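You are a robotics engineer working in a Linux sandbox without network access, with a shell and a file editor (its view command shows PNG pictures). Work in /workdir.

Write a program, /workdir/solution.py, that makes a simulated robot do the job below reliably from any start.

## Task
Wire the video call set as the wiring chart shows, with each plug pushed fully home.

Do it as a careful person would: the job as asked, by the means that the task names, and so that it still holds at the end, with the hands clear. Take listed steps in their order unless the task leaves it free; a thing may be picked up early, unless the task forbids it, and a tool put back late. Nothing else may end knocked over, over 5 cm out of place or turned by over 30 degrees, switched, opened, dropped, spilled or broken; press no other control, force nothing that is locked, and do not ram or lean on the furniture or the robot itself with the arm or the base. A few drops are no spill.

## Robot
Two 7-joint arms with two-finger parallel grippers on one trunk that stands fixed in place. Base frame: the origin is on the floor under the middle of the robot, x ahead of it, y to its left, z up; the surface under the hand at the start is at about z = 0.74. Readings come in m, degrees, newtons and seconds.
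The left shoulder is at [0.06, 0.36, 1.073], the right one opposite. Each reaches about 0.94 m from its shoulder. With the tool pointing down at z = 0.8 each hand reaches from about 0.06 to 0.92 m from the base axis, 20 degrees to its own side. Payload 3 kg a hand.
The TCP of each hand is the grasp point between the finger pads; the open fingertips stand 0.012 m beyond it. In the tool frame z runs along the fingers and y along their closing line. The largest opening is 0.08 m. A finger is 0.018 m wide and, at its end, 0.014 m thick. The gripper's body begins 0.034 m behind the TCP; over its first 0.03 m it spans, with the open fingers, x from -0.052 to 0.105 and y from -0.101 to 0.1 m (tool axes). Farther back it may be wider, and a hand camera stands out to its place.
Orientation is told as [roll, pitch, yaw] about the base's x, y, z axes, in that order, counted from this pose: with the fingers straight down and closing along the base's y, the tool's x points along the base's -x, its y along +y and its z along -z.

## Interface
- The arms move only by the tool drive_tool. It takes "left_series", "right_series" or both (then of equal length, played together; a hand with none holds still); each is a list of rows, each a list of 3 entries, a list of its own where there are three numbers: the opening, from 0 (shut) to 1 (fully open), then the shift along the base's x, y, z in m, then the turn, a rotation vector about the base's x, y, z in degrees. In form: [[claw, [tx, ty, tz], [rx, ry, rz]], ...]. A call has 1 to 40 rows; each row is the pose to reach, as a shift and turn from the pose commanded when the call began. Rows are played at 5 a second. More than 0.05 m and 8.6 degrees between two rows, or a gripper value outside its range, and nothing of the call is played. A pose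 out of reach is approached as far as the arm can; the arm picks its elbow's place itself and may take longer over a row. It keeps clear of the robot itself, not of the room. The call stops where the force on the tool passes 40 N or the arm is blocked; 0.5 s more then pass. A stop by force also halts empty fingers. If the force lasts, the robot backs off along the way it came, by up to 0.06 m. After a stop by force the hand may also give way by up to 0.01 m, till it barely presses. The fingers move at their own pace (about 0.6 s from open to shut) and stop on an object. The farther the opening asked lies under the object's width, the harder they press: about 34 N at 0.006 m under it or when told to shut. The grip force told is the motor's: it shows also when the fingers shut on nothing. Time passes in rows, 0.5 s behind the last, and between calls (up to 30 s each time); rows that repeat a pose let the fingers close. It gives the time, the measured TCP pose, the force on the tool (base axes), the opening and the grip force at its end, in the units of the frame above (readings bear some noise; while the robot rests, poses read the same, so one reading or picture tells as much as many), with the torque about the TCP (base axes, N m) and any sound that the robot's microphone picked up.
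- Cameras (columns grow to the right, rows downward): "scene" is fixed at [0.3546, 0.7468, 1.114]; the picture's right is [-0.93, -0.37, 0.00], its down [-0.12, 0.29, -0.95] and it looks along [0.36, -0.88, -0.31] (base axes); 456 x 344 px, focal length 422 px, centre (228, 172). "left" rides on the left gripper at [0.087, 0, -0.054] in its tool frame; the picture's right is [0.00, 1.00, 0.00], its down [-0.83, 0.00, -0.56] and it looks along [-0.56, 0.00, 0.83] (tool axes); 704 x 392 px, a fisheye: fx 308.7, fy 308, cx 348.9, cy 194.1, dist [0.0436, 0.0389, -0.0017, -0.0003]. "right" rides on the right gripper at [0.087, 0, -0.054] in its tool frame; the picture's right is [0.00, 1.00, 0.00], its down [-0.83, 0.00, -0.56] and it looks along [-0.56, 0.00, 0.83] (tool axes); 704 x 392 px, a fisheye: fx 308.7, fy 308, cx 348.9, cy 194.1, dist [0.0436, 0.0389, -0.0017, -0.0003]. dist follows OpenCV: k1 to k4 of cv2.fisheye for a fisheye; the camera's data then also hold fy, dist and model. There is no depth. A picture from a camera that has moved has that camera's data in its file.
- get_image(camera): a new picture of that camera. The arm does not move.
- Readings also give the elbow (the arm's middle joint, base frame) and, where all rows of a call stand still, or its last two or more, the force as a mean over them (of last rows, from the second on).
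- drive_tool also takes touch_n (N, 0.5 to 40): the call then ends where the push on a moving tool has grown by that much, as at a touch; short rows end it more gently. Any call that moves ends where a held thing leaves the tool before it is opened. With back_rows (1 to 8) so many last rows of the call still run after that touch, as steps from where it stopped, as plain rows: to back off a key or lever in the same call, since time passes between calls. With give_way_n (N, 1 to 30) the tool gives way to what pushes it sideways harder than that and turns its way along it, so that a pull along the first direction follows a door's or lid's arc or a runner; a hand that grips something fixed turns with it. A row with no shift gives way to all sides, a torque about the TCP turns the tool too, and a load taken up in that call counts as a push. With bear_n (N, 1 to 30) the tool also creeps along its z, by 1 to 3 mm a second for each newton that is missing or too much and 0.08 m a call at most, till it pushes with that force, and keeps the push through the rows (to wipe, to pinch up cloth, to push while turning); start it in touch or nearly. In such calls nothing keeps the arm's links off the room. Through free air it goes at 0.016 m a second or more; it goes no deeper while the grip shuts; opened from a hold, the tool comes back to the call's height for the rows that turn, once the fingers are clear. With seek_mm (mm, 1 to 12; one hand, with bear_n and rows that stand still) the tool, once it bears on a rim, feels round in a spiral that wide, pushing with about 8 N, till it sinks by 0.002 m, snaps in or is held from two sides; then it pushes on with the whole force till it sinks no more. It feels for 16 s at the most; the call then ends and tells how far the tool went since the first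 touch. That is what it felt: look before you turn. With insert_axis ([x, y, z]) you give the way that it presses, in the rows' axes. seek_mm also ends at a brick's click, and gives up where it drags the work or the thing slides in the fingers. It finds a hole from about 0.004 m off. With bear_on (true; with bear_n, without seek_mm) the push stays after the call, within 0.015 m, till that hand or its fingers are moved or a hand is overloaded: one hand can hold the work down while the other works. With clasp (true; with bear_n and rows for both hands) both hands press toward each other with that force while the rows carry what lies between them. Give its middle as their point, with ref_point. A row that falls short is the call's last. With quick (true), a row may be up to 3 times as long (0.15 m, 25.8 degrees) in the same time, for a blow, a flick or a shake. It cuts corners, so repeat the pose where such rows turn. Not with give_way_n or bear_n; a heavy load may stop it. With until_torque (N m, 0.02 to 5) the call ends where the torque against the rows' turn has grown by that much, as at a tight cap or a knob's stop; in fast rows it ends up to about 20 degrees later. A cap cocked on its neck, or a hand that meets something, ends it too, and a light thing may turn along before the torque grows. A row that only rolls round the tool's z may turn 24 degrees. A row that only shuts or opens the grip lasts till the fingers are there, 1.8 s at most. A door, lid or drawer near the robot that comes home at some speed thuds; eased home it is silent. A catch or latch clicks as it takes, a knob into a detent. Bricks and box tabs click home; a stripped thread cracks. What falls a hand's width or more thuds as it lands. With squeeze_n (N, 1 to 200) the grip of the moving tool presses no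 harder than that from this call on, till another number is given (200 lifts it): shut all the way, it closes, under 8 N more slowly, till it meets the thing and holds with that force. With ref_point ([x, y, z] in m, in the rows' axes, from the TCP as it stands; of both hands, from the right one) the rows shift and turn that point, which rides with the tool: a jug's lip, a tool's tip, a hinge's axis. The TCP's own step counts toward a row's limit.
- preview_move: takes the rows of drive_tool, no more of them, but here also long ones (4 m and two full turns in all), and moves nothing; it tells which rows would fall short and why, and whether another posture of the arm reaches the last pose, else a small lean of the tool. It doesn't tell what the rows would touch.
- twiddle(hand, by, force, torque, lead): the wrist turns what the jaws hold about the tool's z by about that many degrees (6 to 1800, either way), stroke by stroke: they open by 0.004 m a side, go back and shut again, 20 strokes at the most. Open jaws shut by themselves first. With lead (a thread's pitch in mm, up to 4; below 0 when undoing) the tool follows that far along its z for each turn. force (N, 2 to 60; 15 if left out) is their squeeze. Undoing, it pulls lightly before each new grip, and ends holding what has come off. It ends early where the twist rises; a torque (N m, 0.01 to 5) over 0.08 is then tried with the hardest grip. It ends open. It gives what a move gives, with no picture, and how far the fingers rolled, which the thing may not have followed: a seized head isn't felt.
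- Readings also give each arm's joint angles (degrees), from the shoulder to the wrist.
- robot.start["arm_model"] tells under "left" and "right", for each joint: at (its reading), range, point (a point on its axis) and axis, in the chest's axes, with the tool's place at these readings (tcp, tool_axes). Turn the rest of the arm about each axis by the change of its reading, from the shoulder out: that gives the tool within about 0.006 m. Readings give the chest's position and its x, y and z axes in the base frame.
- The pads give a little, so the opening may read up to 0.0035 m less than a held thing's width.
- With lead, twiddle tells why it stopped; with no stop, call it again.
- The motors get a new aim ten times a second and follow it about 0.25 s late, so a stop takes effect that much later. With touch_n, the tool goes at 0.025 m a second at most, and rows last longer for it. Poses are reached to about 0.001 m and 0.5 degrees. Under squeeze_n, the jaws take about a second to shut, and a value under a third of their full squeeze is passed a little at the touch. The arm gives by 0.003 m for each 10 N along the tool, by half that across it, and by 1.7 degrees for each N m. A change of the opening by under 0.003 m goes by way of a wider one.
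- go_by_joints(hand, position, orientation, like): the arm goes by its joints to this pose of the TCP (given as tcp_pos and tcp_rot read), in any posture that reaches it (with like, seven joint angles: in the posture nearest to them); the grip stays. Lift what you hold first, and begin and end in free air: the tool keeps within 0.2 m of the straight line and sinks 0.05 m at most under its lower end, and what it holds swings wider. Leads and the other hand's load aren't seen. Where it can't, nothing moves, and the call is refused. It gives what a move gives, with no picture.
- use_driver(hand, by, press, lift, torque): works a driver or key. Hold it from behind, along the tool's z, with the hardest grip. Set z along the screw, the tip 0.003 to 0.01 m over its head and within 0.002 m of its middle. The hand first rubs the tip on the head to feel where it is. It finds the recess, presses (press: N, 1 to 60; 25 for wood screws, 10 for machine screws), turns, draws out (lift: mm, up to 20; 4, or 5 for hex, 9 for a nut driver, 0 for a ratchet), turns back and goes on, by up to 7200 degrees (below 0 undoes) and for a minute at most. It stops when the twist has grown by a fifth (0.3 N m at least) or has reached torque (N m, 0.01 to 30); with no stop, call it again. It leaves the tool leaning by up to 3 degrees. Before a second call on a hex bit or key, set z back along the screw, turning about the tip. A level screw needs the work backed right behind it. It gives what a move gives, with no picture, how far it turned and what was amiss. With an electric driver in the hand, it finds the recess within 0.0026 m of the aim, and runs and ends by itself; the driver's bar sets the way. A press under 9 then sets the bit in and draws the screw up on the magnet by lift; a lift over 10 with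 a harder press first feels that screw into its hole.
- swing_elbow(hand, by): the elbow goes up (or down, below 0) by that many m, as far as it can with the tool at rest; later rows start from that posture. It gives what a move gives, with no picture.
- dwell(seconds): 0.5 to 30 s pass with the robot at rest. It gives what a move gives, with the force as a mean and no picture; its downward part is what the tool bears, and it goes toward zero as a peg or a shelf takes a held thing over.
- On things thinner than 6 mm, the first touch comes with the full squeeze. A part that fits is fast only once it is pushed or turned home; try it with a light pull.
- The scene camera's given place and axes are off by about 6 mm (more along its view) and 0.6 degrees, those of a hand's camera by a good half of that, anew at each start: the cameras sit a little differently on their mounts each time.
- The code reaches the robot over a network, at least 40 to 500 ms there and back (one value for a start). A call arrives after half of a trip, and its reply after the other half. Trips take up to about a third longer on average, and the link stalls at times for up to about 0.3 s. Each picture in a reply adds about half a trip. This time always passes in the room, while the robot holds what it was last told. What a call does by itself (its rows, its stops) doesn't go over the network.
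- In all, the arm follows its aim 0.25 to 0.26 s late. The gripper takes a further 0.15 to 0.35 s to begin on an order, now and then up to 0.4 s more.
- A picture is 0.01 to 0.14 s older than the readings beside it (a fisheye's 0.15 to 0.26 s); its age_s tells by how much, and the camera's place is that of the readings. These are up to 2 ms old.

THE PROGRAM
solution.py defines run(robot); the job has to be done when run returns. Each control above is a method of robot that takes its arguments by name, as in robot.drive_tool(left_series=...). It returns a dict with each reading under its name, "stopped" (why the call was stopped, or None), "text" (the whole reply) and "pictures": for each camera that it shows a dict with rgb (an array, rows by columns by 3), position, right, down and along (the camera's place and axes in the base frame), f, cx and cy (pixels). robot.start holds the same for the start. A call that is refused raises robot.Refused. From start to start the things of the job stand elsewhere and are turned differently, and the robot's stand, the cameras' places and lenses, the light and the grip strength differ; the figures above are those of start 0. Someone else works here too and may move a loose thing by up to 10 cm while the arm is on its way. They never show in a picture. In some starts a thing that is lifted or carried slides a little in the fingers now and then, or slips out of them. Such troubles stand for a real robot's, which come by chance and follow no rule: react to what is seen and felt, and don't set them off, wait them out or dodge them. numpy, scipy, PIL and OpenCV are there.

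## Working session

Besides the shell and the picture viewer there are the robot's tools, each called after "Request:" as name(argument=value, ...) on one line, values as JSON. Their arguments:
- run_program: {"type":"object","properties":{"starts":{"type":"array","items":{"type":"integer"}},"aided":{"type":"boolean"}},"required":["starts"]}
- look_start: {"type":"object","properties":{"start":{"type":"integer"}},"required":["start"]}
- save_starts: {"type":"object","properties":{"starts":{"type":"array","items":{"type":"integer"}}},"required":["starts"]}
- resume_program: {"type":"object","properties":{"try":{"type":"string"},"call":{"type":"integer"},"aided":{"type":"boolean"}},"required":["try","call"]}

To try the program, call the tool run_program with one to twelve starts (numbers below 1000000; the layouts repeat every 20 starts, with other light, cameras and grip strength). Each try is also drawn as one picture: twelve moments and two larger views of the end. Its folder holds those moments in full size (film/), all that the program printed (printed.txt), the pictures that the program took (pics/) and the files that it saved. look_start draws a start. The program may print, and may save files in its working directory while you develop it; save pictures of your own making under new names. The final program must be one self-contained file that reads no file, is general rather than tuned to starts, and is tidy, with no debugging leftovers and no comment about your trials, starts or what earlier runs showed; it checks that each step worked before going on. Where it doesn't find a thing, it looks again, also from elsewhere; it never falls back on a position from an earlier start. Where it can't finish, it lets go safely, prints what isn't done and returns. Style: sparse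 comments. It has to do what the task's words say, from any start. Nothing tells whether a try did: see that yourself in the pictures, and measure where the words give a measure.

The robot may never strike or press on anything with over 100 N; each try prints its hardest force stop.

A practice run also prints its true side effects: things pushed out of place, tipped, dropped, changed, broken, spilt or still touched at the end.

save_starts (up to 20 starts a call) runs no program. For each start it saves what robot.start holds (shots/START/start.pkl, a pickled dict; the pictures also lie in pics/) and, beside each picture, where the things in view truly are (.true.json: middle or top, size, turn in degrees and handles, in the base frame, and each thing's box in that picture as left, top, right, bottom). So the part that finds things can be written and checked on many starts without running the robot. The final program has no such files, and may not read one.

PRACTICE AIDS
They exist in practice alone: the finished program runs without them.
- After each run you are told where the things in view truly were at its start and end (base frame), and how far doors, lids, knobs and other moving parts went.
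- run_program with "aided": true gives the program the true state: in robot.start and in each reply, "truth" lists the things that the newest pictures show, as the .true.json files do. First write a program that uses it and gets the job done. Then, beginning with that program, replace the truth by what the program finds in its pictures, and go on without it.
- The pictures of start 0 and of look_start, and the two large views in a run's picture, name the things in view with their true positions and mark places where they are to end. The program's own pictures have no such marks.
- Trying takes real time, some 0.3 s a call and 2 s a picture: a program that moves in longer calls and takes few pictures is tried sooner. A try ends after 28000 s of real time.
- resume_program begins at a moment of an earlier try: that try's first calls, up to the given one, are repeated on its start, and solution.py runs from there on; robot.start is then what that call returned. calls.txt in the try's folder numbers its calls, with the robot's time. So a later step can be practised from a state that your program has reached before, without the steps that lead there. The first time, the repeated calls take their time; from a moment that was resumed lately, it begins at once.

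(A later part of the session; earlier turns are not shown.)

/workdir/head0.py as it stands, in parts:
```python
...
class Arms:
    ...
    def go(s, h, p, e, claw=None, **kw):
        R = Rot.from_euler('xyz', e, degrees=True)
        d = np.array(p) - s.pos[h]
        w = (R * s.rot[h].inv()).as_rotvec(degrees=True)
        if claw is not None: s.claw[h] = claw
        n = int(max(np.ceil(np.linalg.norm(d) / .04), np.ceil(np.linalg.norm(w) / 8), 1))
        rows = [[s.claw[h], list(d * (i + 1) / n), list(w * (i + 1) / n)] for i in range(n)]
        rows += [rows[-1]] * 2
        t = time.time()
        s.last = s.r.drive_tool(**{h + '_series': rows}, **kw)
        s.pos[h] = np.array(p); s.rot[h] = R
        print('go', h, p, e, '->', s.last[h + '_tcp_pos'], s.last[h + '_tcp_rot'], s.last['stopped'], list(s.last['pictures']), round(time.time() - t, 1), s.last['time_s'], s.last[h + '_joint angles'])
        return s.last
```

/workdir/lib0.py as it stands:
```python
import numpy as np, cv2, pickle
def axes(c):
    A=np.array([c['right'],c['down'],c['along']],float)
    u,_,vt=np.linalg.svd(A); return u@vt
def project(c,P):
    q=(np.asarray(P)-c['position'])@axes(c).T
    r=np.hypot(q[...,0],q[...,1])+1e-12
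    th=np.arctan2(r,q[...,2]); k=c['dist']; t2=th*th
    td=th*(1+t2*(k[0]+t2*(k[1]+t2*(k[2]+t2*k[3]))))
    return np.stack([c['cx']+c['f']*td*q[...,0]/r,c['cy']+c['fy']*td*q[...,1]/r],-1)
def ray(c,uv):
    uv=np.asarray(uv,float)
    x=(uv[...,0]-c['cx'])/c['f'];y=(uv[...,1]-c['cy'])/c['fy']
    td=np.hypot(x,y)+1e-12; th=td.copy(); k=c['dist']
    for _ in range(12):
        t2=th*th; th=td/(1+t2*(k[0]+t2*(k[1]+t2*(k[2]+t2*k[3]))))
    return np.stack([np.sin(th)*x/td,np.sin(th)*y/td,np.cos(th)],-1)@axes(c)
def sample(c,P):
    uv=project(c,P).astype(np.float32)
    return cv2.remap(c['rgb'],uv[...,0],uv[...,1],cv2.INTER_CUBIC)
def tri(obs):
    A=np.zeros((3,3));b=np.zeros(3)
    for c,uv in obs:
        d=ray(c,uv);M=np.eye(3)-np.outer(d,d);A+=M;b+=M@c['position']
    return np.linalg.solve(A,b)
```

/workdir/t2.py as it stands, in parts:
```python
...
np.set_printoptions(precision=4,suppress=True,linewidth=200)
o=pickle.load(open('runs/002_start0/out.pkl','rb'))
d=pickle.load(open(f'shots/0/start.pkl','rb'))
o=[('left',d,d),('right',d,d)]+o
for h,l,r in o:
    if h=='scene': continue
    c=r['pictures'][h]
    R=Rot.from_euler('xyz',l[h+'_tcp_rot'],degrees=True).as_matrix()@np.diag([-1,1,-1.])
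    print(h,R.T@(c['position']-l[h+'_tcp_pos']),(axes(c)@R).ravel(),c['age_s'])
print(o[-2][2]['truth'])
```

```bash
cd /workdir; ls -lt --time-style=full-iso runs/*/printed.txt; head -27 runs/003_start0/printed.txt | cut -c1-900 | sed 's/None \[\].*//'
```

```text
-rw-r--r-- 1 agent agent 12370 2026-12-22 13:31:19.225157743 +0000 runs/003_start0/printed.txt
-rw-r--r-- 1 agent agent 12328 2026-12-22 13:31:19.047929999 +0000 runs/003_start20/printed.txt
-rw-r--r-- 1 agent agent  3140 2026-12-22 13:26:43.538411367 +0000 runs/002_start0/printed.txt
{'stopped': None, 'text': 'right hand would fall short: row 2 (row 2: the arm would meet the other arm; short by 0.246 m and 57.0 degrees; no clear posture reaches the last pose from here)', 'right hand would fall short': 'row 2 (row 2: the arm would meet the other arm; short by 0.246 m and 57.0 degrees; no clear posture reaches the last pose from here)', 'truth': [{'name': 'black lead', 'centre': [0.739, 0.013, 0.743], 'corners': [[0.715, 0.248, 0.746], [0.715, 0.248, 0.746], [0.763, -0.22, 0.746], [0.763, -0.22, 0.746]], 'top_z': 0.746}, {'name': 'black plug', 'centre': [0.766, -0.246, 0.746], 'size': [0.021, 0.012, 0.053], 'yaw': -174.0, 'tilt': 90, 'foot_top_z': [0.74, 0.752]}, {'name': 'black plug', 'centre': [0.713, 0.274, 0.746], 'size': [0.021, 0.012, 0.053], 'yaw': 6.0, 'tilt': 90, 'foot_top_z': [0.74, 0.752]}, {'name': 'green lead', 'centre': [0.614, 0.022, 0.743], 'corners': [
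{'stopped': None, 'text': 'every row is in reach', 'every row is in reach': '', 'truth': [{'name': 'black lead', 'centre': [0.739, 0.013, 0.743], 'corners': [[0.715, 0.248, 0.746], [0.715, 0.248, 0.746], [0.763, -0.22, 0.746], [0.763, -0.22, 0.746]], 'top_z': 0.746}, {'name': 'black plug', 'centre': [0.766, -0.246, 0.746], 'size': [0.021, 0.012, 0.053], 'yaw': -174.0, 'tilt': 90, 'foot_top_z': [0.74, 0.752]}, {'name': 'black plug', 'centre': [0.713, 0.274, 0.746], 'size': [0.021, 0.012, 0.053], 'yaw': 6.0, 'tilt': 90, 'foot_top_z': [0.74, 0.752]}, {'name': 'green lead', 'centre': [0.614, 0.022, 0.743], 'corners': [[0.618, 0.257, 0.746], [0.61, -0.213, 0.746], [0.61, -0.213, 0.746], [0.618, 0.257, 0.746]], 'top_z': 0.746}, {'name': 'green plug', 'centre': [0.609, -0.242, 0.746], 'size': [0.012, 0.012, 0.058], 'yaw': 178.0, 'tilt': 90, 'foot_top_z': [0.74, 0.752]}, {'name': 'green plug', '
go left [0.62, 0.38, 0.9] [0, -15, 0] -> [0.6197, 0.3814, 0.8998] [0.2, -15.1, -0.2] 
go left [0.72, 0.38, 0.83] [0, -30, 0] -> [0.7196, 0.3812, 0.8308] [0.1, -30.1, 0.1] 
go left [0.72, 0.25, 0.83] [0, -30, 0] -> [0.719, 0.2517, 0.8298] [0.1, -30.1, 0.1] 
go left [0.72, 0.08, 0.83] [0, -30, 0] -> [0.7195, 0.0794, 0.8305] [0.1, -30.1, 0.1] 
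go left [0.72, -0.06, 0.83] [0, -30, 0] -> [0.719, -0.0605, 0.8293] [0.1, -30.1, 0.1] 
go left [0.69, 0.07, 0.84] [0, -25, -35] -> [0.688, 0.0697, 0.8385] [0.0, -24.8, -34.9] 
go left [0.69, -0.07, 0.84] [0, -25, 35] -> [0.6896, -0.0631, 0.8388] [0.0, -25.1, 31.6] 
go left [0.69, 0, 0.84] [25, -25, 15] -> [0.6899, 0.0083, 0.8395] [24.8, -23.7, 11.8] 
go left [0.69, 0, 0.84] [-25, -25, -15] -> [0.6901, 0.0062, 0.8395] [-24.9, -26.4, -17.9] 
go left [0.72, 0, 0.9] [0, -8, 0] -> [0.7201, 0.0068, 0.8999] [-0.9, -8.0, -3.1] 
go left [0.72, 0, 0.86] [0, -45, 0] -> [0.719, 0.0069, 0.8597] [2.0, -44.8, -4.4] 
go left [0.72, 0, 0.85] [0, -15, 0] -> [0.7198, 0.0077, 0.8496] [-0.6, -15.1, -3.2] 
go left [0.72 0.   0.85] [0, -15, 0] -> [0.7198, 0.0076, 0.8496] [-0.6, -15.2, -3.2] 
go left [0.72 0.   0.85] [0, -15, 0] -> [0.7198, 0.0076, 0.8496] [-0.6, -15.2, -3.2] 
go left [0.721 0.    0.85 ] [0, -15, 0] -> [0.7211, 0.007, 0.8494] [-0.6, -15.2, -3.2] 
go left [0.722 0.    0.85 ] [0, -15, 0] -> [0.7218, 0.0075, 0.8494] [-0.6, -15.2, -3.2] 
go left [7.22e-01 5.00e-04 8.50e-01] [0, -15, 0] -> [0.7218, 0.0075, 0.8494] [-0.6, -15.2, -3.2] 
go left [0.722 0.001 0.85 ] [0, -15, 0] -> [0.7218, 0.0075, 0.8494] [-0.6, -15.2, -3.2] 
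go left [0.722  0.001  0.8505] [0, -15, 0] -> [0.7218, 0.0079, 0.8503] [-0.6, -15.2, -3.2] 
go left [0.722  0.     0.8505] [0, -15, 0] -> [0.7221, 0.007, 0.8502] [-0.6, -15.2, -3.2] 
go left [0.732  0.     0.8505] [0, -15, 0] -> [0.7315, 0.007, 0.8494] [-0.6, -15.1, -3.2] 
go left [0.742  0.     0.8505] [0, -15, 0] -> [0.7414, 0.006, 0.8501] [-0.6, -15.2, -3.2] 
go left [0.72 0.   0.85] [0, -15, 0] -> [0.7193, 0.0066, 0.8489] [-0.6, -15.2, -3.2] 
go left [0.55, 0.35, 1.0] [0, 0, 0] -> [0.5496, 0.3564, 0.9983] [-1.4, 0.0, -3.1] 
go right [0.62, -0.39, 0.9] [0, -15, 0] -> [0.6195, -0.3916, 0.9004] [0.0, -14.8, 0.0] 
```

```bash
cd /workdir; cat > t3.py <<'EOF'
from lib0 import *
import sys
from scipy.spatial.transform import Rotation as Rot
from scipy.optimize import least_squares
np.set_printoptions(precision=4,suppress=True,linewidth=200)
o=pickle.load(open(sys.argv[1]+'/out.pkl','rb'))
# name,y,w,h,round,face
S=[('mon',.375,.0155,.006,0,.15),('in',.252,.0045,.0045,1,.45),('out',.205,.0045,.0045,1,.45),('hv',.122,.0155,.006,0,1),('mic',.083,.0045,.0045,1,1),('snd',.046,.0045,.0045,1,1),('u1',.009,.0135,.006,0,1),('u2',-.028,.0135,.006,0,1),('net',-.064,.013,.0095,0,1),('dc',-.10,.0065,.0065,1,1),('cam',-.184,.0135,.006,0,.15),('n1',-.267,.013,.0095,0,.3),('n2',-.31,.013,.0095,0,.3),('pdc',-.394,.0065,.0065,1,.9)]
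P=np.array([[.80,s[1],.764] for s in S])
res=.0002
def templ(s):
    _,_,w,h,rd,f=s
    a=np.arange(-round((w/2+.003)/res),round((w/2+.003)/res)+1)*res; b=np.arange(-round((h/2+.003)/res),round((h/2+.003)/res)+1)*res
    A,B=np.meshgrid(a,b)
    d=np.hypot(A,B)-w/2 if rd else np.maximum(abs(A)-w/2,abs(B)-h/2)
    t=np.interp(d,[-.0001,.0001,.0006,.0008],[.1,.5,.5,f])
    return cv2.GaussianBlur(t.astype(np.float32),(0,0),2)
def fix(c,e):
    A=axes(c); c=dict(c); c['position']=c['position']+e[:3]@A
    c['right'],c['down'],c['along']=Rot.from_rotvec(e[3:6]).as_matrix()@A
    if len(e)>6: c['f']=c['f']*(1+e[6]);c['fy']=c['fy']*(1+e[6]);c['cx']+=e[7]*300;c['cy']+=e[8]*300
    return c
NE=int(sys.argv[2])
E={'left':np.zeros(NE),'right':np.zeros(NE)}
for it in range(3):
    obs=[];tiles={}
    for vi,(h,l,r) in enumerate(o):
        c=fix(r['pictures'][h],E[h])
        for k,s in enumerate(S):
            v=P[k]-c['position']; uv=project(c,P[k])
            if np.linalg.norm(v)>.27 or v[0]/np.linalg.norm(v)<.6 or not(20<uv[0]<684 and 20<uv[1]<372): continue
            T=templ(s); m=45 if it==0 else 10
            a=(np.arange(T.shape[1]+2*m)-(T.shape[1]//2+m))*res; b=(np.arange(T.shape[0]+2*m)-(T.shape[0]//2+m))*res
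            A,B=np.meshgrid(a,b); im=sample(c,P[k]+np.stack([A*0,-A,-B],-1))
            sc=cv2.matchTemplate(im.astype(np.float32).mean(2),T,cv2.TM_CCOEFF_NORMED)
            j,i=np.unravel_index(sc.argmax(),sc.shape)
            if sc.max()<.7 or min(i,j)==0 or max(i,j)==2*m: continue
            sub=lambda a,b,c:.5*(a-c)/(a-2*b+c)
            di=sub(*sc[j,i-1:i+2]);dj=sub(*sc[j-1:j+2,i])
            obs.append((vi,k,project(c,P[k]+[0,-(i+di-m)*res,-(j+dj-m)*res]),sc.max()))
            A,B=np.meshgrid(np.arange(-120,121)*.0001,np.arange(-80,81)*.0001)
            tiles.setdefault(k,[]).append(sample(c,P[k]+np.stack([A*0,-A-(i+di-m)*res,-B-(j+dj-m)*res],-1)))
    def f(x):
        e={'left':x[:NE],'right':x[NE:2*NE]};Q=x[2*NE:].reshape(-1,3)
        C=[fix(r['pictures'][h],e[h]) for h,l,r in o]
        return np.concatenate([project(C[v],Q[k])-uv for v,k,uv,_ in obs]+[(Q-P).ravel()*.1])
    R=least_squares(f,np.r_[E['left'],E['right'],P.ravel()],loss='soft_l1',f_scale=.3,x_scale=.001)
    x=R.x;E={'left':x[:NE],'right':x[NE:2*NE]};P=x[2*NE:].reshape(-1,3)
    rr=R.fun[:2*len(obs)].reshape(-1,2)
    print(len(obs),np.sqrt((rr**2).mean()),np.median(abs(rr)),E)
sd=np.sqrt(np.diag(np.linalg.inv(R.jac.T@R.jac)))*.2
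print('sd',sd[:NE])
for k,s in enumerate(S): print(s[0],P[k],sum(b[1]==k for b in obs),np.mean([b[3] for b in obs if b[1]==k]).round(2))
for v in range(len(o)):
    m=[i for i,b in enumerate(obs) if b[0]==v]
    if m: print(v,len(m),rr[m].mean(0).round(2),rr[m].std(0).round(2),end=' | ')
T=[np.mean(tiles[k],0) if k in tiles else np.zeros((161,241,3)) for k in range(15)]
cv2.imwrite('v/a.png',np.vstack([np.hstack(T[i:i+5]) for i in (0,5,10)])[...,::-1])
pickle.dump((E,P),open(sys.argv[1]+'/cal.pkl','wb'))
EOF
python3 t3.py runs/003_start20 6 | head -18; python3 t3.py runs/003_start0 9 | head -4;  python3 t3.py runs/003_start0 6
```

```text
133 0.1979582704293555 0.13291347776745965 {'left': array([-0.0001,  0.0021, -0.0143, -0.0023, -0.002 ,  0.0033]), 'right': array([ 0.0027,  0.0009,  0.005 , -0.0005, -0.0017,  0.0006])}
146 0.19877771855209778 0.14169087159254445 {'left': array([ 0.0002,  0.0023, -0.0142, -0.0029, -0.0006,  0.0027]), 'right': array([ 0.0027,  0.001 ,  0.0049, -0.0009, -0.0019,  0.0006])}
146 0.19879878797834427 0.14061518239039117 {'left': array([ 0.0002,  0.0023, -0.0142, -0.0029, -0.0006,  0.0027]), 'right': array([ 0.0027,  0.001 ,  0.0049, -0.0009, -0.0019,  0.0006])}
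sd [0.0002 0.0002 0.0001 0.0009 0.0006 0.0002]
mon [0.8   0.375 0.764] 0 nan
in [0.7976 0.2477 0.7662] 4 0.92
out [0.7977 0.2037 0.7662] 6 0.92
hv [0.7975 0.1187 0.7663] 15 0.97
mic [0.7976 0.0807 0.7663] 17 0.98
snd [0.7975 0.0446 0.7663] 17 0.98
u1 [0.7975 0.0086 0.7663] 19 0.97
u2 [ 0.7976 -0.0273  0.7663] 19 0.97
net [ 0.7977 -0.0633  0.7663] 17 0.97
dc [ 0.7978 -0.0993  0.7662] 17 0.99
cam [ 0.7978 -0.1843  0.7663] 7 0.87
n1 [ 0.7975 -0.2683  0.7664] 3 0.86
n2 [ 0.7977 -0.3103  0.7663] 3 0.88
pdc [ 0.7981 -0.3944  0.7661] 2 0.99
142 0.2302555669128373 0.12906849042627755 {'left': array([-0.0039,  0.0038,  0.0033,  0.0043,  0.0139, -0.007 ,  0.006 , -0.0211, -0.0017]), 'right': array([-0.0003,  0.002 ,  0.0011,  0.0044,  0.0067, -0.0013, -0.0017, -0.0046,  0.0025])}
151 0.22451588197220465 0.11852609407927162 {'left': array([-0.0039,  0.0038,  0.0033,  0.004 ,  0.0136, -0.007 ,  0.0057, -0.0207, -0.0022]), 'right': array([-0.0004,  0.0019,  0.0015,  0.0043,  0.0065, -0.0013, -0.0039, -0.0047,  0.0017])}
151 0.22446531446141754 0.1188220415120469 {'left': array([-0.0039,  0.0038,  0.0033,  0.004 ,  0.0136, -0.007 ,  0.0057, -0.0207, -0.0022]), 'right': array([-0.0004,  0.0019,  0.0016,  0.0043,  0.0066, -0.0013, -0.0039, -0.0048,  0.0017])}
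sd [0.0003 0.0003 0.0006 0.0015 0.0028 0.0002 0.0026 0.0037 0.0019]
142 0.24757230051559545 0.14205509807514716 {'left': array([-0.0025,  0.004 ,  0.0046,  0.0051, -0.0013, -0.0066]), 'right': array([ 0.0001,  0.0019,  0.0007,  0.0026,  0.003 , -0.0012])}
152 0.24218659910445073 0.13616342627506128 {'left': array([-0.0025,  0.004 ,  0.0046,  0.0052, -0.0014, -0.0066]), 'right': array([ 0.0001,  0.0018,  0.0007,  0.0031,  0.0027, -0.0012])}
152 0.24217329024370685 0.13638788554473535 {'left': array([-0.0025,  0.004 ,  0.0046,  0.0052, -0.0014, -0.0066]), 'right': array([ 0.0001,  0.0018,  0.0007,  0.0031,  0.0027, -0.0012])}
sd [0.0001 0.0002 0.0001 0.0007 0.0005 0.0002]
mon [0.7965 0.3659 0.7664] 2 0.87
in [0.7965 0.248  0.7663] 4 0.92
out [0.7967 0.2042 0.7662] 7 0.93
hv [0.7968 0.1192 0.7662] 16 0.97
mic [0.7968 0.0812 0.7662] 17 0.98
snd [0.7967 0.0451 0.7662] 18 0.98
u1 [0.7968 0.0092 0.7661] 19 0.97
u2 [ 0.7969 -0.0269  0.7661] 19 0.97
net [ 0.797  -0.0628  0.766 ] 17 0.98
dc [ 0.797  -0.0988  0.766 ] 18 0.99
cam [ 0.7974 -0.1838  0.7659] 7 0.84
n1 [ 0.7968 -0.2678  0.7658] 3 0.87
n2 [ 0.7972 -0.3099  0.7657] 3 0.89
pdc [ 0.7978 -0.3942  0.7653] 2 0.99
0 3 [ 0.02 -0.03] [0.01 0.08] | 1 5 [-0.04 -0.02] [0.06 0.1 ] | 2 9 [-0.17 -0.08] [0.09 0.06] | 3 8 [-0.15  0.18] [0.25 0.07] | 4 6 [0.09 0.1 ] [0.18 0.09] | 5 6 [-0.51 -0.09] [0.19 0.02] | 6 7 [0.16 0.23] [0.02 0.04] | 7 7 [ 0.47 -0.21] [0.33 0.04] | 8 7 [0.25 0.05] [0.12 0.04] | 9 8 [ 0.01 -0.06] [0.06 0.03] | 10 7 [-0.   -0.03] [0.09 0.03] | 11 3 [0.04 0.61] [0.04 0.14] | 12 5 [-0.14 -0.28] [0.1  0.21] | 13 7 [0.29 0.04] [0.17 0.09] | 14 9 [0.18 0.2 ] [0.28 0.03] | 15 8 [-0.37 -0.05] [0.09 0.07] | 16 6 [-0.4  -0.32] [0.2  0.18] | 17 6 [0.01 0.35] [0.05 0.01] | 18 7 [ 0.12 -0.09] [0.04 0.15] | 19 7 [ 0.05 -0.13] [0.09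 0.09] | 20 6 [ 0.3 -0.3] [0.05 0.03] | 21 8 [-0.01  0.06] [0.11 0.11] | 22 7 [-0.15  0.06] [0.05 0.04] | 
numpy/_core/fromnumeric.py:3860: RuntimeWarning: Mean of empty slice.
  return _methods._mean(a, axis=axis, dtype=dtype,
numpy/_core/_methods.py:144: RuntimeWarning: invalid value encountered in scalar divide
  ret = ret.dtype.type(ret / rcount)
[ WARN:0@8.023] global loadsave.cpp:1063 imwrite_ Unsupported depth image for selected encoder is fallbacked to CV_8U.
[ WARN:0@12.082] global loadsave.cpp:1063 imwrite_ Unsupported depth image for selected encoder is fallbacked to CV_8U.
[ WARN:0@10.132] global loadsave.cpp:1063 imwrite_ Unsupported depth image for selected encoder is fallbacked to CV_8U.
```

View /workdir/v/a.png

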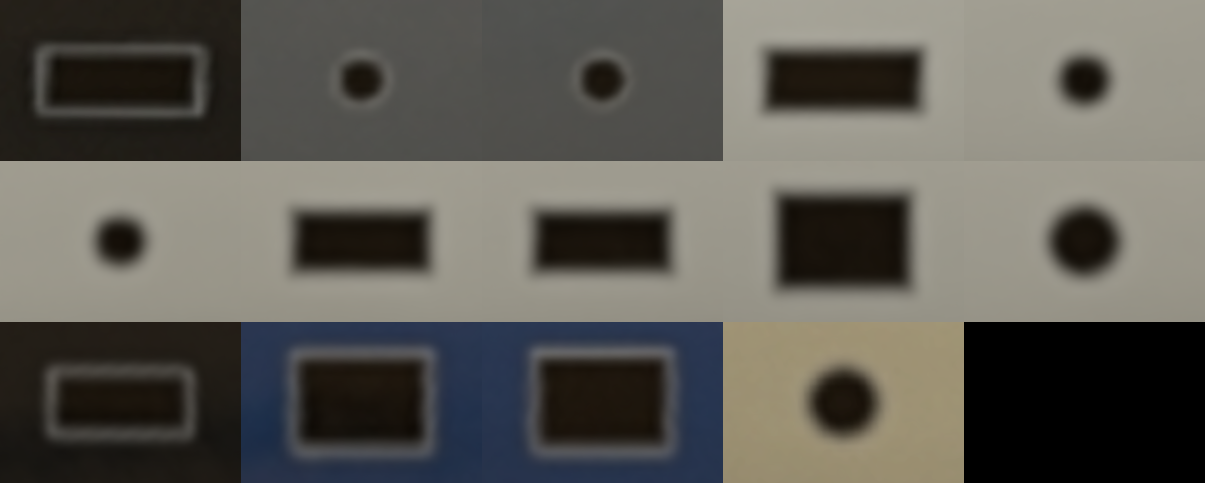

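```bash
cd /workdir; python3 - <<'EOF'
s=open('t3.py').read()
s=s.replace("# name,y,w,h","""for h,l,r in o:
    c=r['pictures'][h]
    R=Rot.from_euler('xyz',l[h+'_tcp_rot'],degrees=True).as_matrix()@np.diag([-1,1,-1.])
    c['position']=np.array(l[h+'_tcp_pos'])+R@[.087,0,-.054]
    c['right'],c['down'],c['along']=np.array([[0,1,0],[-.8268,0,-.5625],[-.5625,0,.8268]])@R.T
# name,y,w,h""").replace("('mon',.375","('mon',.366").replace("('in',.252","('in',.248").replace("[[.80,s[1],.764]","[[.797,s[1],.766]")
open('t4.py','w').write(s)
EOF
python3 t4.py runs/003_start20 6 2>/dev/null| tail -17| head -16;  python3 t4.py runs/003_start0 6 2>/dev/null | tail -17
```

```text
148 0.21041316096440352 0.131556763652398 {'left': array([ 0.001 ,  0.0022, -0.0074, -0.0035, -0.0001,  0.0024]), 'right': array([ 0.0025,  0.0006,  0.0054, -0.0009, -0.0014, -0.0005])}
sd [0.0002 0.0002 0.0001 0.0008 0.0006 0.0002]
mon [0.797  0.365  0.7663] 2 0.87
in [0.7978 0.2472 0.7659] 4 0.92
out [0.7979 0.2032 0.7659] 6 0.92
hv [0.7979 0.1182 0.766 ] 15 0.97
mic [0.7978 0.0802 0.766 ] 17 0.98
snd [0.7976 0.0441 0.7661] 17 0.98
u1 [0.7977 0.0082 0.766 ] 19 0.97
u2 [ 0.7977 -0.0278  0.766 ] 19 0.97
net [ 0.7977 -0.0638  0.766 ] 17 0.97
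dc [ 0.798  -0.0998  0.7659] 17 0.99
cam [ 0.7984 -0.185   0.7656] 7 0.87
n1 [ 0.7977 -0.2691  0.7659] 3 0.87
n2 [ 0.7978 -0.3111  0.7658] 3 0.88
pdc [ 0.7975 -0.395   0.7659] 2 0.99
152 0.2179490700005074 0.11265791592416008 {'left': array([-0.0016,  0.0039,  0.0053,  0.0061, -0.001 , -0.0052]), 'right': array([ 0.0002,  0.0016,  0.0013,  0.0039,  0.0063, -0.0001])}
sd [0.0001 0.0002 0.0001 0.0006 0.0005 0.0002]
mon [0.7975 0.3653 0.766 ] 2 0.88
in [0.7976 0.2471 0.766 ] 4 0.92
out [0.7977 0.2031 0.7659] 7 0.93
hv [0.7976 0.1182 0.766 ] 16 0.97
mic [0.7975 0.0802 0.766 ] 17 0.98
snd [0.7976 0.0442 0.766 ] 18 0.98
u1 [0.7975 0.0082 0.7661] 19 0.97
u2 [ 0.7975 -0.0278  0.7661] 19 0.97
net [ 0.7976 -0.0638  0.766 ] 17 0.98
dc [ 0.7977 -0.0999  0.766 ] 18 0.99
cam [ 0.798  -0.1852  0.7659] 7 0.85
n1 [ 0.7979 -0.2689  0.7658] 3 0.87
n2 [ 0.7978 -0.311   0.7658] 3 0.89
pdc [ 0.7966 -0.395   0.7664] 2 0.98
0 3 [ 0.03 -0.03] [0.04 0.09] | 1 5 [-0.08  0.03] [0.04 0.08] | 2 9 [0.26 0.02] [0.16 0.03] | 3 8 [-0.16  0.15] [0.19 0.05] | 4 6 [0.09 0.09] [0.11 0.01] | 5 6 [ 0.38 -0.07] [0.06 0.05] | 6 7 [-0.   -0.03] [0.05 0.02] | 7 7 [-0.03 -0.03] [0.05 0.04] | 8 7 [-0.32 -0.01] [0.05 0.06] | 9 8 [-0.03 -0.29] [0.05 0.04] | 10 7 [-0.06  0.13] [0.09 0.04] | 11 3 [-0.11 -0.02] [0.08 0.05] | 12 5 [0.55 0.05] [0.34 0.13] | 13 7 [-0.38 -0.13] [0.3  0.06] | 14 9 [-0.27  0.11] [0.07 0.03] | 15 8 [-0.19  0.28] [0.1  0.07] | 16 6 [ 0.36 -0.04] [0.06 0.08] | 17 6 [0.16 0.31] [0.18 0.06] | 18 7 [ 0.13 -0.22] [0.08 0.03] | 19 7 [-0.08 -0.06] [0.08 0.03] | 20 6 [-0.14  0.1 ] [0.05 0.03] | 21 8 [ 0.21 -0.3 ] [0.13 0.09] | 22 7 [ 0.12 -0.03] [0.02 0.04] | 
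```

```bash
cd /workdir
cat > head1.py <<'EOF'
import numpy as np, pickle, time
from scipy.spatial.transform import Rotation as Rot
np.set_printoptions(precision=4, suppress=True, linewidth=200)
R0 = np.diag([-1., 1., -1.])
def rpy(*e): return Rot.from_euler('xyz', e, degrees=True)
class Arms:
    def __init__(s, robot):
        s.r = robot
        s.last = robot.start
        s.pos = {}; s.rot = {}
        s.sync('left'); s.sync('right')
        s.claw = {h: (1. if s.last[h + '_grasp_force'] < 5 else 0.) for h in ('left', 'right')}
        s.out = []
    def sync(s, h):
        s.pos[h] = np.array(s.last[h + '_tcp_pos']); s.rot[h] = rpy(*s.last[h + '_tcp_rot'])
    def go(s, h, p, e, claw=None, step=.04, hold=2, **kw):
        R = rpy(*e)
        d = np.array(p) - s.pos[h]
        w = (R * s.rot[h].inv()).as_rotvec(degrees=True)
        if claw is not None: s.claw[h] = claw
        n = int(max(np.ceil(np.linalg.norm(d) / step), np.ceil(np.linalg.norm(w) / 8), 1))
        rows = [[s.claw[h], list(d * (i + 1) / n), list(w * (i + 1) / n)] for i in range(n)]
        rows += [rows[-1]] * hold
        s.last = L = s.r.drive_tool(**{h + '_series': rows}, **kw)
        s.pos[h] = np.array(p); s.rot[h] = R
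        err = np.array(L[h + '_tcp_pos']) - p
        if L['stopped'] or np.linalg.norm(err) > .005 or 'bear_n' in kw: s.sync(h)
        extra = {k: v for k, v in L.items() if not k.startswith(('left', 'right', 'chest', 'text', 'time', 'truth', 'pic', 'stopped'))}
        print(L['time_s'], h[0], np.array(p), np.round(e, 1), 'err', (err * 1e3).round(1), L['stopped'], 'F', L.get(h + '_mean force', L[h + '_ft_force']), L[h + '_wrist_torque'], 'gap', L[h + '_finger_gap'], L[h + '_grasp_force'], extra or '')
        return L
    def snap(s, h, tag=''):
        r = s.r.get_image(camera=h)
        s.out.append((h, s.last, r, tag))
        pickle.dump(s.out, open('out.pkl', 'wb'))
        return r
def plug(r, name, near):
    T = [t for t in r['truth'] if t['name'] == name + ' plug']
    if not T: return None
    t = min(T, key=lambda t: np.linalg.norm(np.array(t['centre'][:2]) - near[:2]))
    print('   truth', t['name'], t['centre'], t['yaw'], t['tilt'], t['foot_top_z'])
    return t
EOF
cat head1.py > solution.py; cat >> solution.py <<'EOF'
def run(robot):
    a = Arms(robot)
    T = {n: plug(robot.start, n, np.array([.6, .3])) for n in ('black', 'red', 'green', 'yellow', 'white')}
    for n, t in T.items():
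        c = np.array(t['centre'])
        a.go('left', c + [.042, 0, .02], [0, 34, 0]); a.snap('left', n + 'top')
        a.go('left', c + [.0, 0, .025], [0, -15, 0]); a.snap('left', n + 'side')
    a.go('left', [.66, .1, .86], [0, 0, 0], claw=.2)
    a.go('right', [.63, -.13, .86], [0, -45, 90]); a.snap('right', 'handside')
    a.go('left', [.63, .05, .86], [0, 0, -90]); a.snap('right', 'handfront')
    a.go('left', [.63, .3, .86], [0, 0, 0])
    a.go('right', [.78, -.33, .89], [0, -20, 80]); a.snap('right', 'camside')
    a.go('right', [.70, -.2, .89], [0, -20, 60])
    t = T['black']; c = np.array(t['centre']); yaw = t['yaw'] + 90; pit = -10
    Rm = rpy(0, pit, yaw).as_matrix() @ R0
    g = c + [0, 0, .008] - .002 * np.array([np.cos(np.radians(yaw)), np.sin(np.radians(yaw)), 0])
    a.go('left', g + [0, 0, .03], [0, pit, yaw], claw=.45); a.snap('left', 'above')
    a.go('left', g, [0, pit, yaw], touch_n=5); a.snap('left', 'down')
    a.go('left', a.pos['left'], [0, pit, yaw], claw=0, hold=5); plug(a.snap('left', 'shut'), 'black', c)
    a.go('left', g + [0, 0, .04], [0, pit, yaw]); plug(a.snap('left', 'lift'), 'black', c)
    s = np.array([.7977, .3652, .766])
    pre = s + [-.0265 - .002 - .01, 0, .008]
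    a.go('left', pre + [-.02, 0, .02], [0, pit, 0]); plug(a.snap('left', 'turned'), 'black', s)
    a.go('left', pre, [0, pit, 0]); plug(a.snap('left', 'pre'), 'black', s)
    a.go('right', [.70, .12, .82], [0, -40, 70]); a.snap('right', 'preside')
    for i in range(8, 24, 2):
        a.go('left', pre + [i * .001, 0, 0], [0, pit, 0], hold=3); plug(a.last, 'black', s)
    plug(a.snap('left', 'in'), 'black', s); a.snap('right', 'inside')
    a.go('left', a.pos['left'], [0, pit, 0], claw=.4, hold=5); plug(a.snap('left', 'open'), 'black', s)
    a.go('left', a.pos['left'] + [-.01, 0, .05], [0, pit, 0]); plug(a.snap('left', 'up'), 'black', s); a.snap('right', 'upside')
EOF
```

```text
(no output)
```

Request:
run_program(starts=[0], aided=true)

```text
start 0: the program ran to its end; ended at 89 s after 58 calls; force stops 0; side effects: none; picture: runs/004_start0/film.png
truly, at the start (base frame, m): black lead middle [0.739, 0.013, 0.743]; black plug middle [0.766, -0.246, 0.746], turned -174.0 degrees; black plug middle [0.713, 0.274, 0.746], turned 6.0 degrees; green lead middle [0.614, 0.022, 0.743]; green plug middle [0.609, -0.242, 0.746], turned 178.0 degrees; green plug middle [0.619, 0.286, 0.746], turned -1.0 degrees; red lead middle [0.677, -0.024, 0.743]; red plug middle [0.676, 0.238, 0.746], turned 0.0 degrees; red plug middle [0.677, -0.285, 0.746], turned -180.0 degrees; yellow lead middle [0.553, -0.117, 0.743]; yellow plug middle [0.586, 0.143, 0.746], turned -8.0 degrees; yellow plug middle [0.533, -0.38, 0.746], turned 177.0 degrees; white lead middle [0.547, 0.009, 0.744]; white plug middle [0.542, 0.266, 0.746], turned -1.0 degrees; white plug middle [0.643, -0.218, 0.747], turned -132.0 degrees
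truly, at the end (base frame, m): black lead middle [0.687, 0.173, 0.744]; black plug middle [0.771, 0.378, 0.746], turned -65.0 degrees; green lead middle [0.614, 0.022, 0.743]; green plug middle [0.609, -0.242, 0.746], turned 178.0 degrees; green plug middle [0.619, 0.286, 0.746], turned -1.0 degrees; red lead middle [0.676, -0.023, 0.743]; red plug middle [0.677, 0.239, 0.746], turned -2.0 degrees; red plug middle [0.677, -0.285, 0.746], turned -180.0 degrees; yellow lead middle [0.553, -0.117, 0.743]; yellow plug middle [0.586, 0.144, 0.746], turned -8.0 degrees; yellow plug middle [0.533, -0.38, 0.746], turned 177.0 degrees; white lead middle [0.547, 0.009, 0.744]; white plug middle [0.542, 0.266, 0.747], turned -1.0 degrees; white plug middle [0.643, -0.218, 0.747], turned -132.0 degrees; wiring chart middle [1.063, -0.008, 0.896], turned -90.0 degrees
 0.758] -89.0 90 [0.752, 0.764]
72.5 l [0.7692 0.3652 0.774 ] [  0 -10   0] err [-1.   0.   0.1] None F [-0.2, -0.26, -0.12] [0.0, 0.0, 0.01] gap 0.0199 34.0 {'hardest press of base, trunk or arm so far': '46 N', 'stops so far': 2}
   truth black plug [0.771, 0.365, 0.758] -89.0 90 [0.751, 0.764]
74.1 l [0.7712 0.3652 0.774 ] [  0 -10   0] err [-1.9  0.2 -0.5] None F [-2.6, -0.79, 0.21] [0.0, 0.03, 0.01] gap 0.0199 33.4 {'hardest press of base, trunk or arm so far': '46 N', 'stops so far': 2}
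   truth black plug [0.772, 0.366, 0.757] -90.0 90 [0.751, 0.764]
75.7 l [0.7732 0.3652 0.774 ] [  0 -10   0] err [-3.7  0.2 -0.3] None F [-11.44, 0.83, 3.18] [0.0, 0.08, 0.03] gap 0.0199 33.8 {'hardest press of base, trunk or arm so far': '46 N', 'stops so far': 2}
   truth black plug [0.772, 0.365, 0.758] -90.0 90 [0.751, 0.764]
77.2 l [0.7752 0.3652 0.774 ] [  0 -10   0] err [-5.5  0.1 -0.3] None F [-14.44, 0.42, 4.02] [-0.01, 0.12, 0.02] gap 0.0199 33.7 {'hardest press of base, trunk or arm so far': '46 N', 'stops so far': 2}
   truth black plug [0.772, 0.365, 0.758] -90.0 90 [0.751, 0.764]
78.8 l [0.7772 0.3652 0.774 ] [  0 -10   0] err [-1.   0.3 -1. ] None F [-21.61, 1.38, 2.73] [-0.01, 0.27, 0.04] gap 0.0199 34.5 {'hardest press of base, trunk or arm so far': '46 N', 'stops so far': 2}
   truth black plug [0.772, 0.366, 0.758] -90.0 90 [0.751, 0.764]
80.4 l [0.7792 0.3652 0.774 ] [  0 -10   0] err [-1.5  0.4 -1.2] None F [-22.99, 0.94, 4.36] [0.0, 0.27, 0.02] gap 0.0199 34.0 {'hardest press of base, trunk or arm so far': '46 N', 'stops so far': 2}
   truth black plug [0.772, 0.365, 0.758] -90.0 89 [0.751, 0.764]
82.0 l [0.7812 0.3652 0.774 ] [  0 -10   0] err [-2.4  0.3 -1.4] None F [-23.37, 0.6, 5.12] [0.02, 0.28, 0.07] gap 0.0199 34.3 {'hardest press of base, trunk or arm so far': '46 N', 'stops so far': 2}
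   truth black plug [0.772, 0.365, 0.758] -90.0 89 [0.751, 0.765]
   truth black plug [0.772, 0.365, 0.758] -90.0 89 [0.751, 0.765]
86.1 l [0.7812 0.3652 0.774 ] [  0 -10   0] err [-2.7  0.1 -1.5] None F [-0.15, -0.06, -0.07] [0.02, -0.03, 0.01] gap 0.032 0.1 {'hardest press of base, trunk or arm so far': '46 N', 'stops so far': 2}
   truth black plug [0.771, 0.378, 0.746] -65.0 90 [0.74, 0.752]
88.0 l [0.7712 0.3652 0.824 ] [  0 -10   0] err [ 6.8 -1.2  0.4] None F [-0.31, 0.25, 0.09] [0.0, -0.02, 0.01] gap 0.032 0.0 {'hardest press of base, trunk or arm so far': '46 N', 'stops so far': 2}
   truth black plug [0.771, 0.378, 0.746] -65.0 90 [0.74, 0.752]
```

```bash
cd /workdir; tail -n +16 runs/004_start0/printed.txt | head -24; cat > mont.py <<'EOF'
import pickle, numpy as np, cv2, sys
o=pickle.load(open(sys.argv[1]+'/out.pkl','rb'))
sel=sys.argv[2].split(',')
ims=[]
for h,l,r,tag in o:
    if tag in sel:
        im=np.ascontiguousarray(r['pictures'][h]['rgb'][::-1,::-1]); cv2.putText(im,tag,(5,380),0,.7,(255,255,0),2); ims.append(im)
if len(ims)%2: ims.append(ims[0]*0)
cv2.imwrite('v/a.png',np.vstack([np.hstack(ims[i:i+2]) for i in range(0,len(ims),2)])[...,::-1])
EOF
python3 mont.py runs/004_start0 handside,handfront,camside,above,shut,pre,preside,up
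```

```text
32.3 l [0.66 0.1  0.86] [0 0 0] err [-2.7 -0.5 -1.9] None F [0.12, -0.31, 0.26] [0.03, 0.01, -0.02] gap 0.016 0.0 {'hardest press of base, trunk or arm so far': '46 N', 'stops so far': 2}
36.1 r [ 0.63 -0.13  0.86] [  0 -45  90] err [ 0.2 -0.2 -2.8] None F [0.48, 0.27, -0.26] [0.03, 0.03, 0.03] gap 0.08 0.1 {'hardest press of base, trunk or arm so far': '46 N', 'stops so far': 2}
40.1 l [0.63 0.05 0.86] [  0   0 -90] err [-0.1 -0.4 -1.3] None F [0.03, -0.16, -0.07] [0.0, -0.02, -0.02] gap 0.016 0.1 {'hardest press of base, trunk or arm so far': '46 N', 'stops so far': 2}
44.0 l [0.63 0.3  0.86] [0 0 0] err [ 0.7  0.2 -2.1] None F [-0.04, 0.22, -0.12] [-0.01, -0.01, 0.02] gap 0.016 0.0 {'hardest press of base, trunk or arm so far': '46 N', 'stops so far': 2}
46.6 r [ 0.78 -0.33  0.89] [  0 -20  80] err [ 1.3 -1.5 -3. ] None F [0.12, -0.25, -0.14] [-0.01, -0.02, -0.03] gap 0.08 0.1 {'hardest press of base, trunk or arm so far': '46 N', 'stops so far': 2}
49.0 r [ 0.7  -0.2   0.89] [  0 -20  60] err [-0.8 -2.2 -2.1] None F [-0.37, 0.49, -0.23] [0.0, 0.01, -0.03] gap 0.08 0.1 {'hardest press of base, trunk or arm so far': '46 N', 'stops so far': 2}
52.8 l [0.7132 0.272  0.784 ] [  0. -10.  96.] err [-0.2 -1.3 -1. ] None F [0.21, -0.4, 0.03] [-0.01, -0.02, 0.02] gap 0.0357 0.0 {'hardest press of base, trunk or arm so far': '46 N', 'stops so far': 2}
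55.4 l [0.7132 0.272  0.754 ] [  0. -10.  96.] err [ 0.9 -0.5  8. ] stopped in row 2 (left hand): the force on the tool changed by as much as was asked; the commanded pose now lies on the row's line, as far along as the tool got F [0.6, 0.5, 0.6] [0.0, 0.03, 0.0] gap 0.0357 0.1 {'hardest press of base, trunk or arm so far': '46 N', 'stops so far': 2}
57.8 l [0.7141 0.2715 0.762 ] [  0. -10.  96.] err [ 0.  -0.3  0.3] None F [1.23, -0.16, 1.95] [0.02, -0.11, -0.02] gap 0.0199 33.8 {'hardest press of base, trunk or arm so far': '46 N', 'stops so far': 2}
   truth black plug [0.714, 0.274, 0.746] 6.0 90 [0.74, 0.752]
59.6 l [0.7132 0.272  0.794 ] [  0. -10.  96.] err [-1.6 -0.3  0.3] None F [-0.14, 0.18, 0.3] [0.05, -0.02, -0.01] gap 0.0199 34.0 {'hardest press of base, trunk or arm so far': '46 N', 'stops so far': 2}
   truth black plug [0.711, 0.274, 0.778] 6.0 90 [0.772, 0.784]
63.6 l [0.7392 0.3652 0.794 ] [  0 -10   0] err [-1.2 -0.3  0.3] None F [0.32, -0.29, -0.29] [0.02, 0.01, 0.01] gap 0.0199 34.4 {'hardest press of base, trunk or arm so far': '46 N', 'stops so far': 2}
   truth black plug [0.74, 0.365, 0.778] -89.0 90 [0.772, 0.784]
65.4 l [0.7592 0.3652 0.774 ] [  0 -10   0] err [-1.1 -0.9 -0.3] None F [0.69, 0.06, -0.8] [0.01, 0.03, 0.02] gap 0.0199 33.9 {'hardest press of base, trunk or arm so far': '46 N', 'stops so far': 2}
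   truth black plug [0.76, 0.364, 0.757] -89.0 90 [0.751, 0.764]
68.9 r [0.7  0.12 0.82] [  0 -40  70] err [-1.8 -2.6 -2.4] None F [-0.03, 0.74, 0.3] [-0.02, -0.02, 0.03] gap 0.08 0.0 {'hardest press of base, trunk or arm so far': '46 N', 'stops so far': 2}
70.9 l [0.7672 0.3652 0.774 ] [  0 -10   0] err [-1.2 -0.2  0.3] None F [0.01, 0.0, -0.4] [0.03, 0.01, 0.02] gap 0.0199 33.7 {'hardest press of base, trunk or arm so far': '46 N', 'stops so far': 2}
   truth black plug [0.768, 0.365, 0.758] -89.0 90 [0.752, 0.764]
72.5 l [0.7692 0.3652 0.774 ] [  0 -10   0] err [-1.   0.   0.1] None F [-0.2, -0.26, -0.12] [0.0, 0.0, 0.01] gap 0.0199 34.0 {'hardest press of base, trunk or arm so far': '46 N', 'stops so far': 2}
   truth black plug [0.771, 0.365, 0.758] -89.0 90 [0.751, 0.764]
74.1 l [0.7712 0.3652 0.774 ] [  0 -10   0] err [-1.9  0.2 -0.5] None F [-2.6, -0.79, 0.21] [0.0, 0.03, 0.01] gap 0.0199 33.4 {'hardest press of base, trunk or arm so far': '46 N', 'stops so far': 2}
   truth black plug [0.772, 0.366, 0.757] -90.0 90 [0.751, 0.764]
75.7 l [0.7732 0.3652 0.774 ] [  0 -10   0] err [-3.7  0.2 -0.3] None F [-11.44, 0.83, 3.18] [0.0, 0.08, 0.03] gap 0.0199 33.8 {'hardest press of base, trunk or arm so far': '46 N', 'stops so far': 2}
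```

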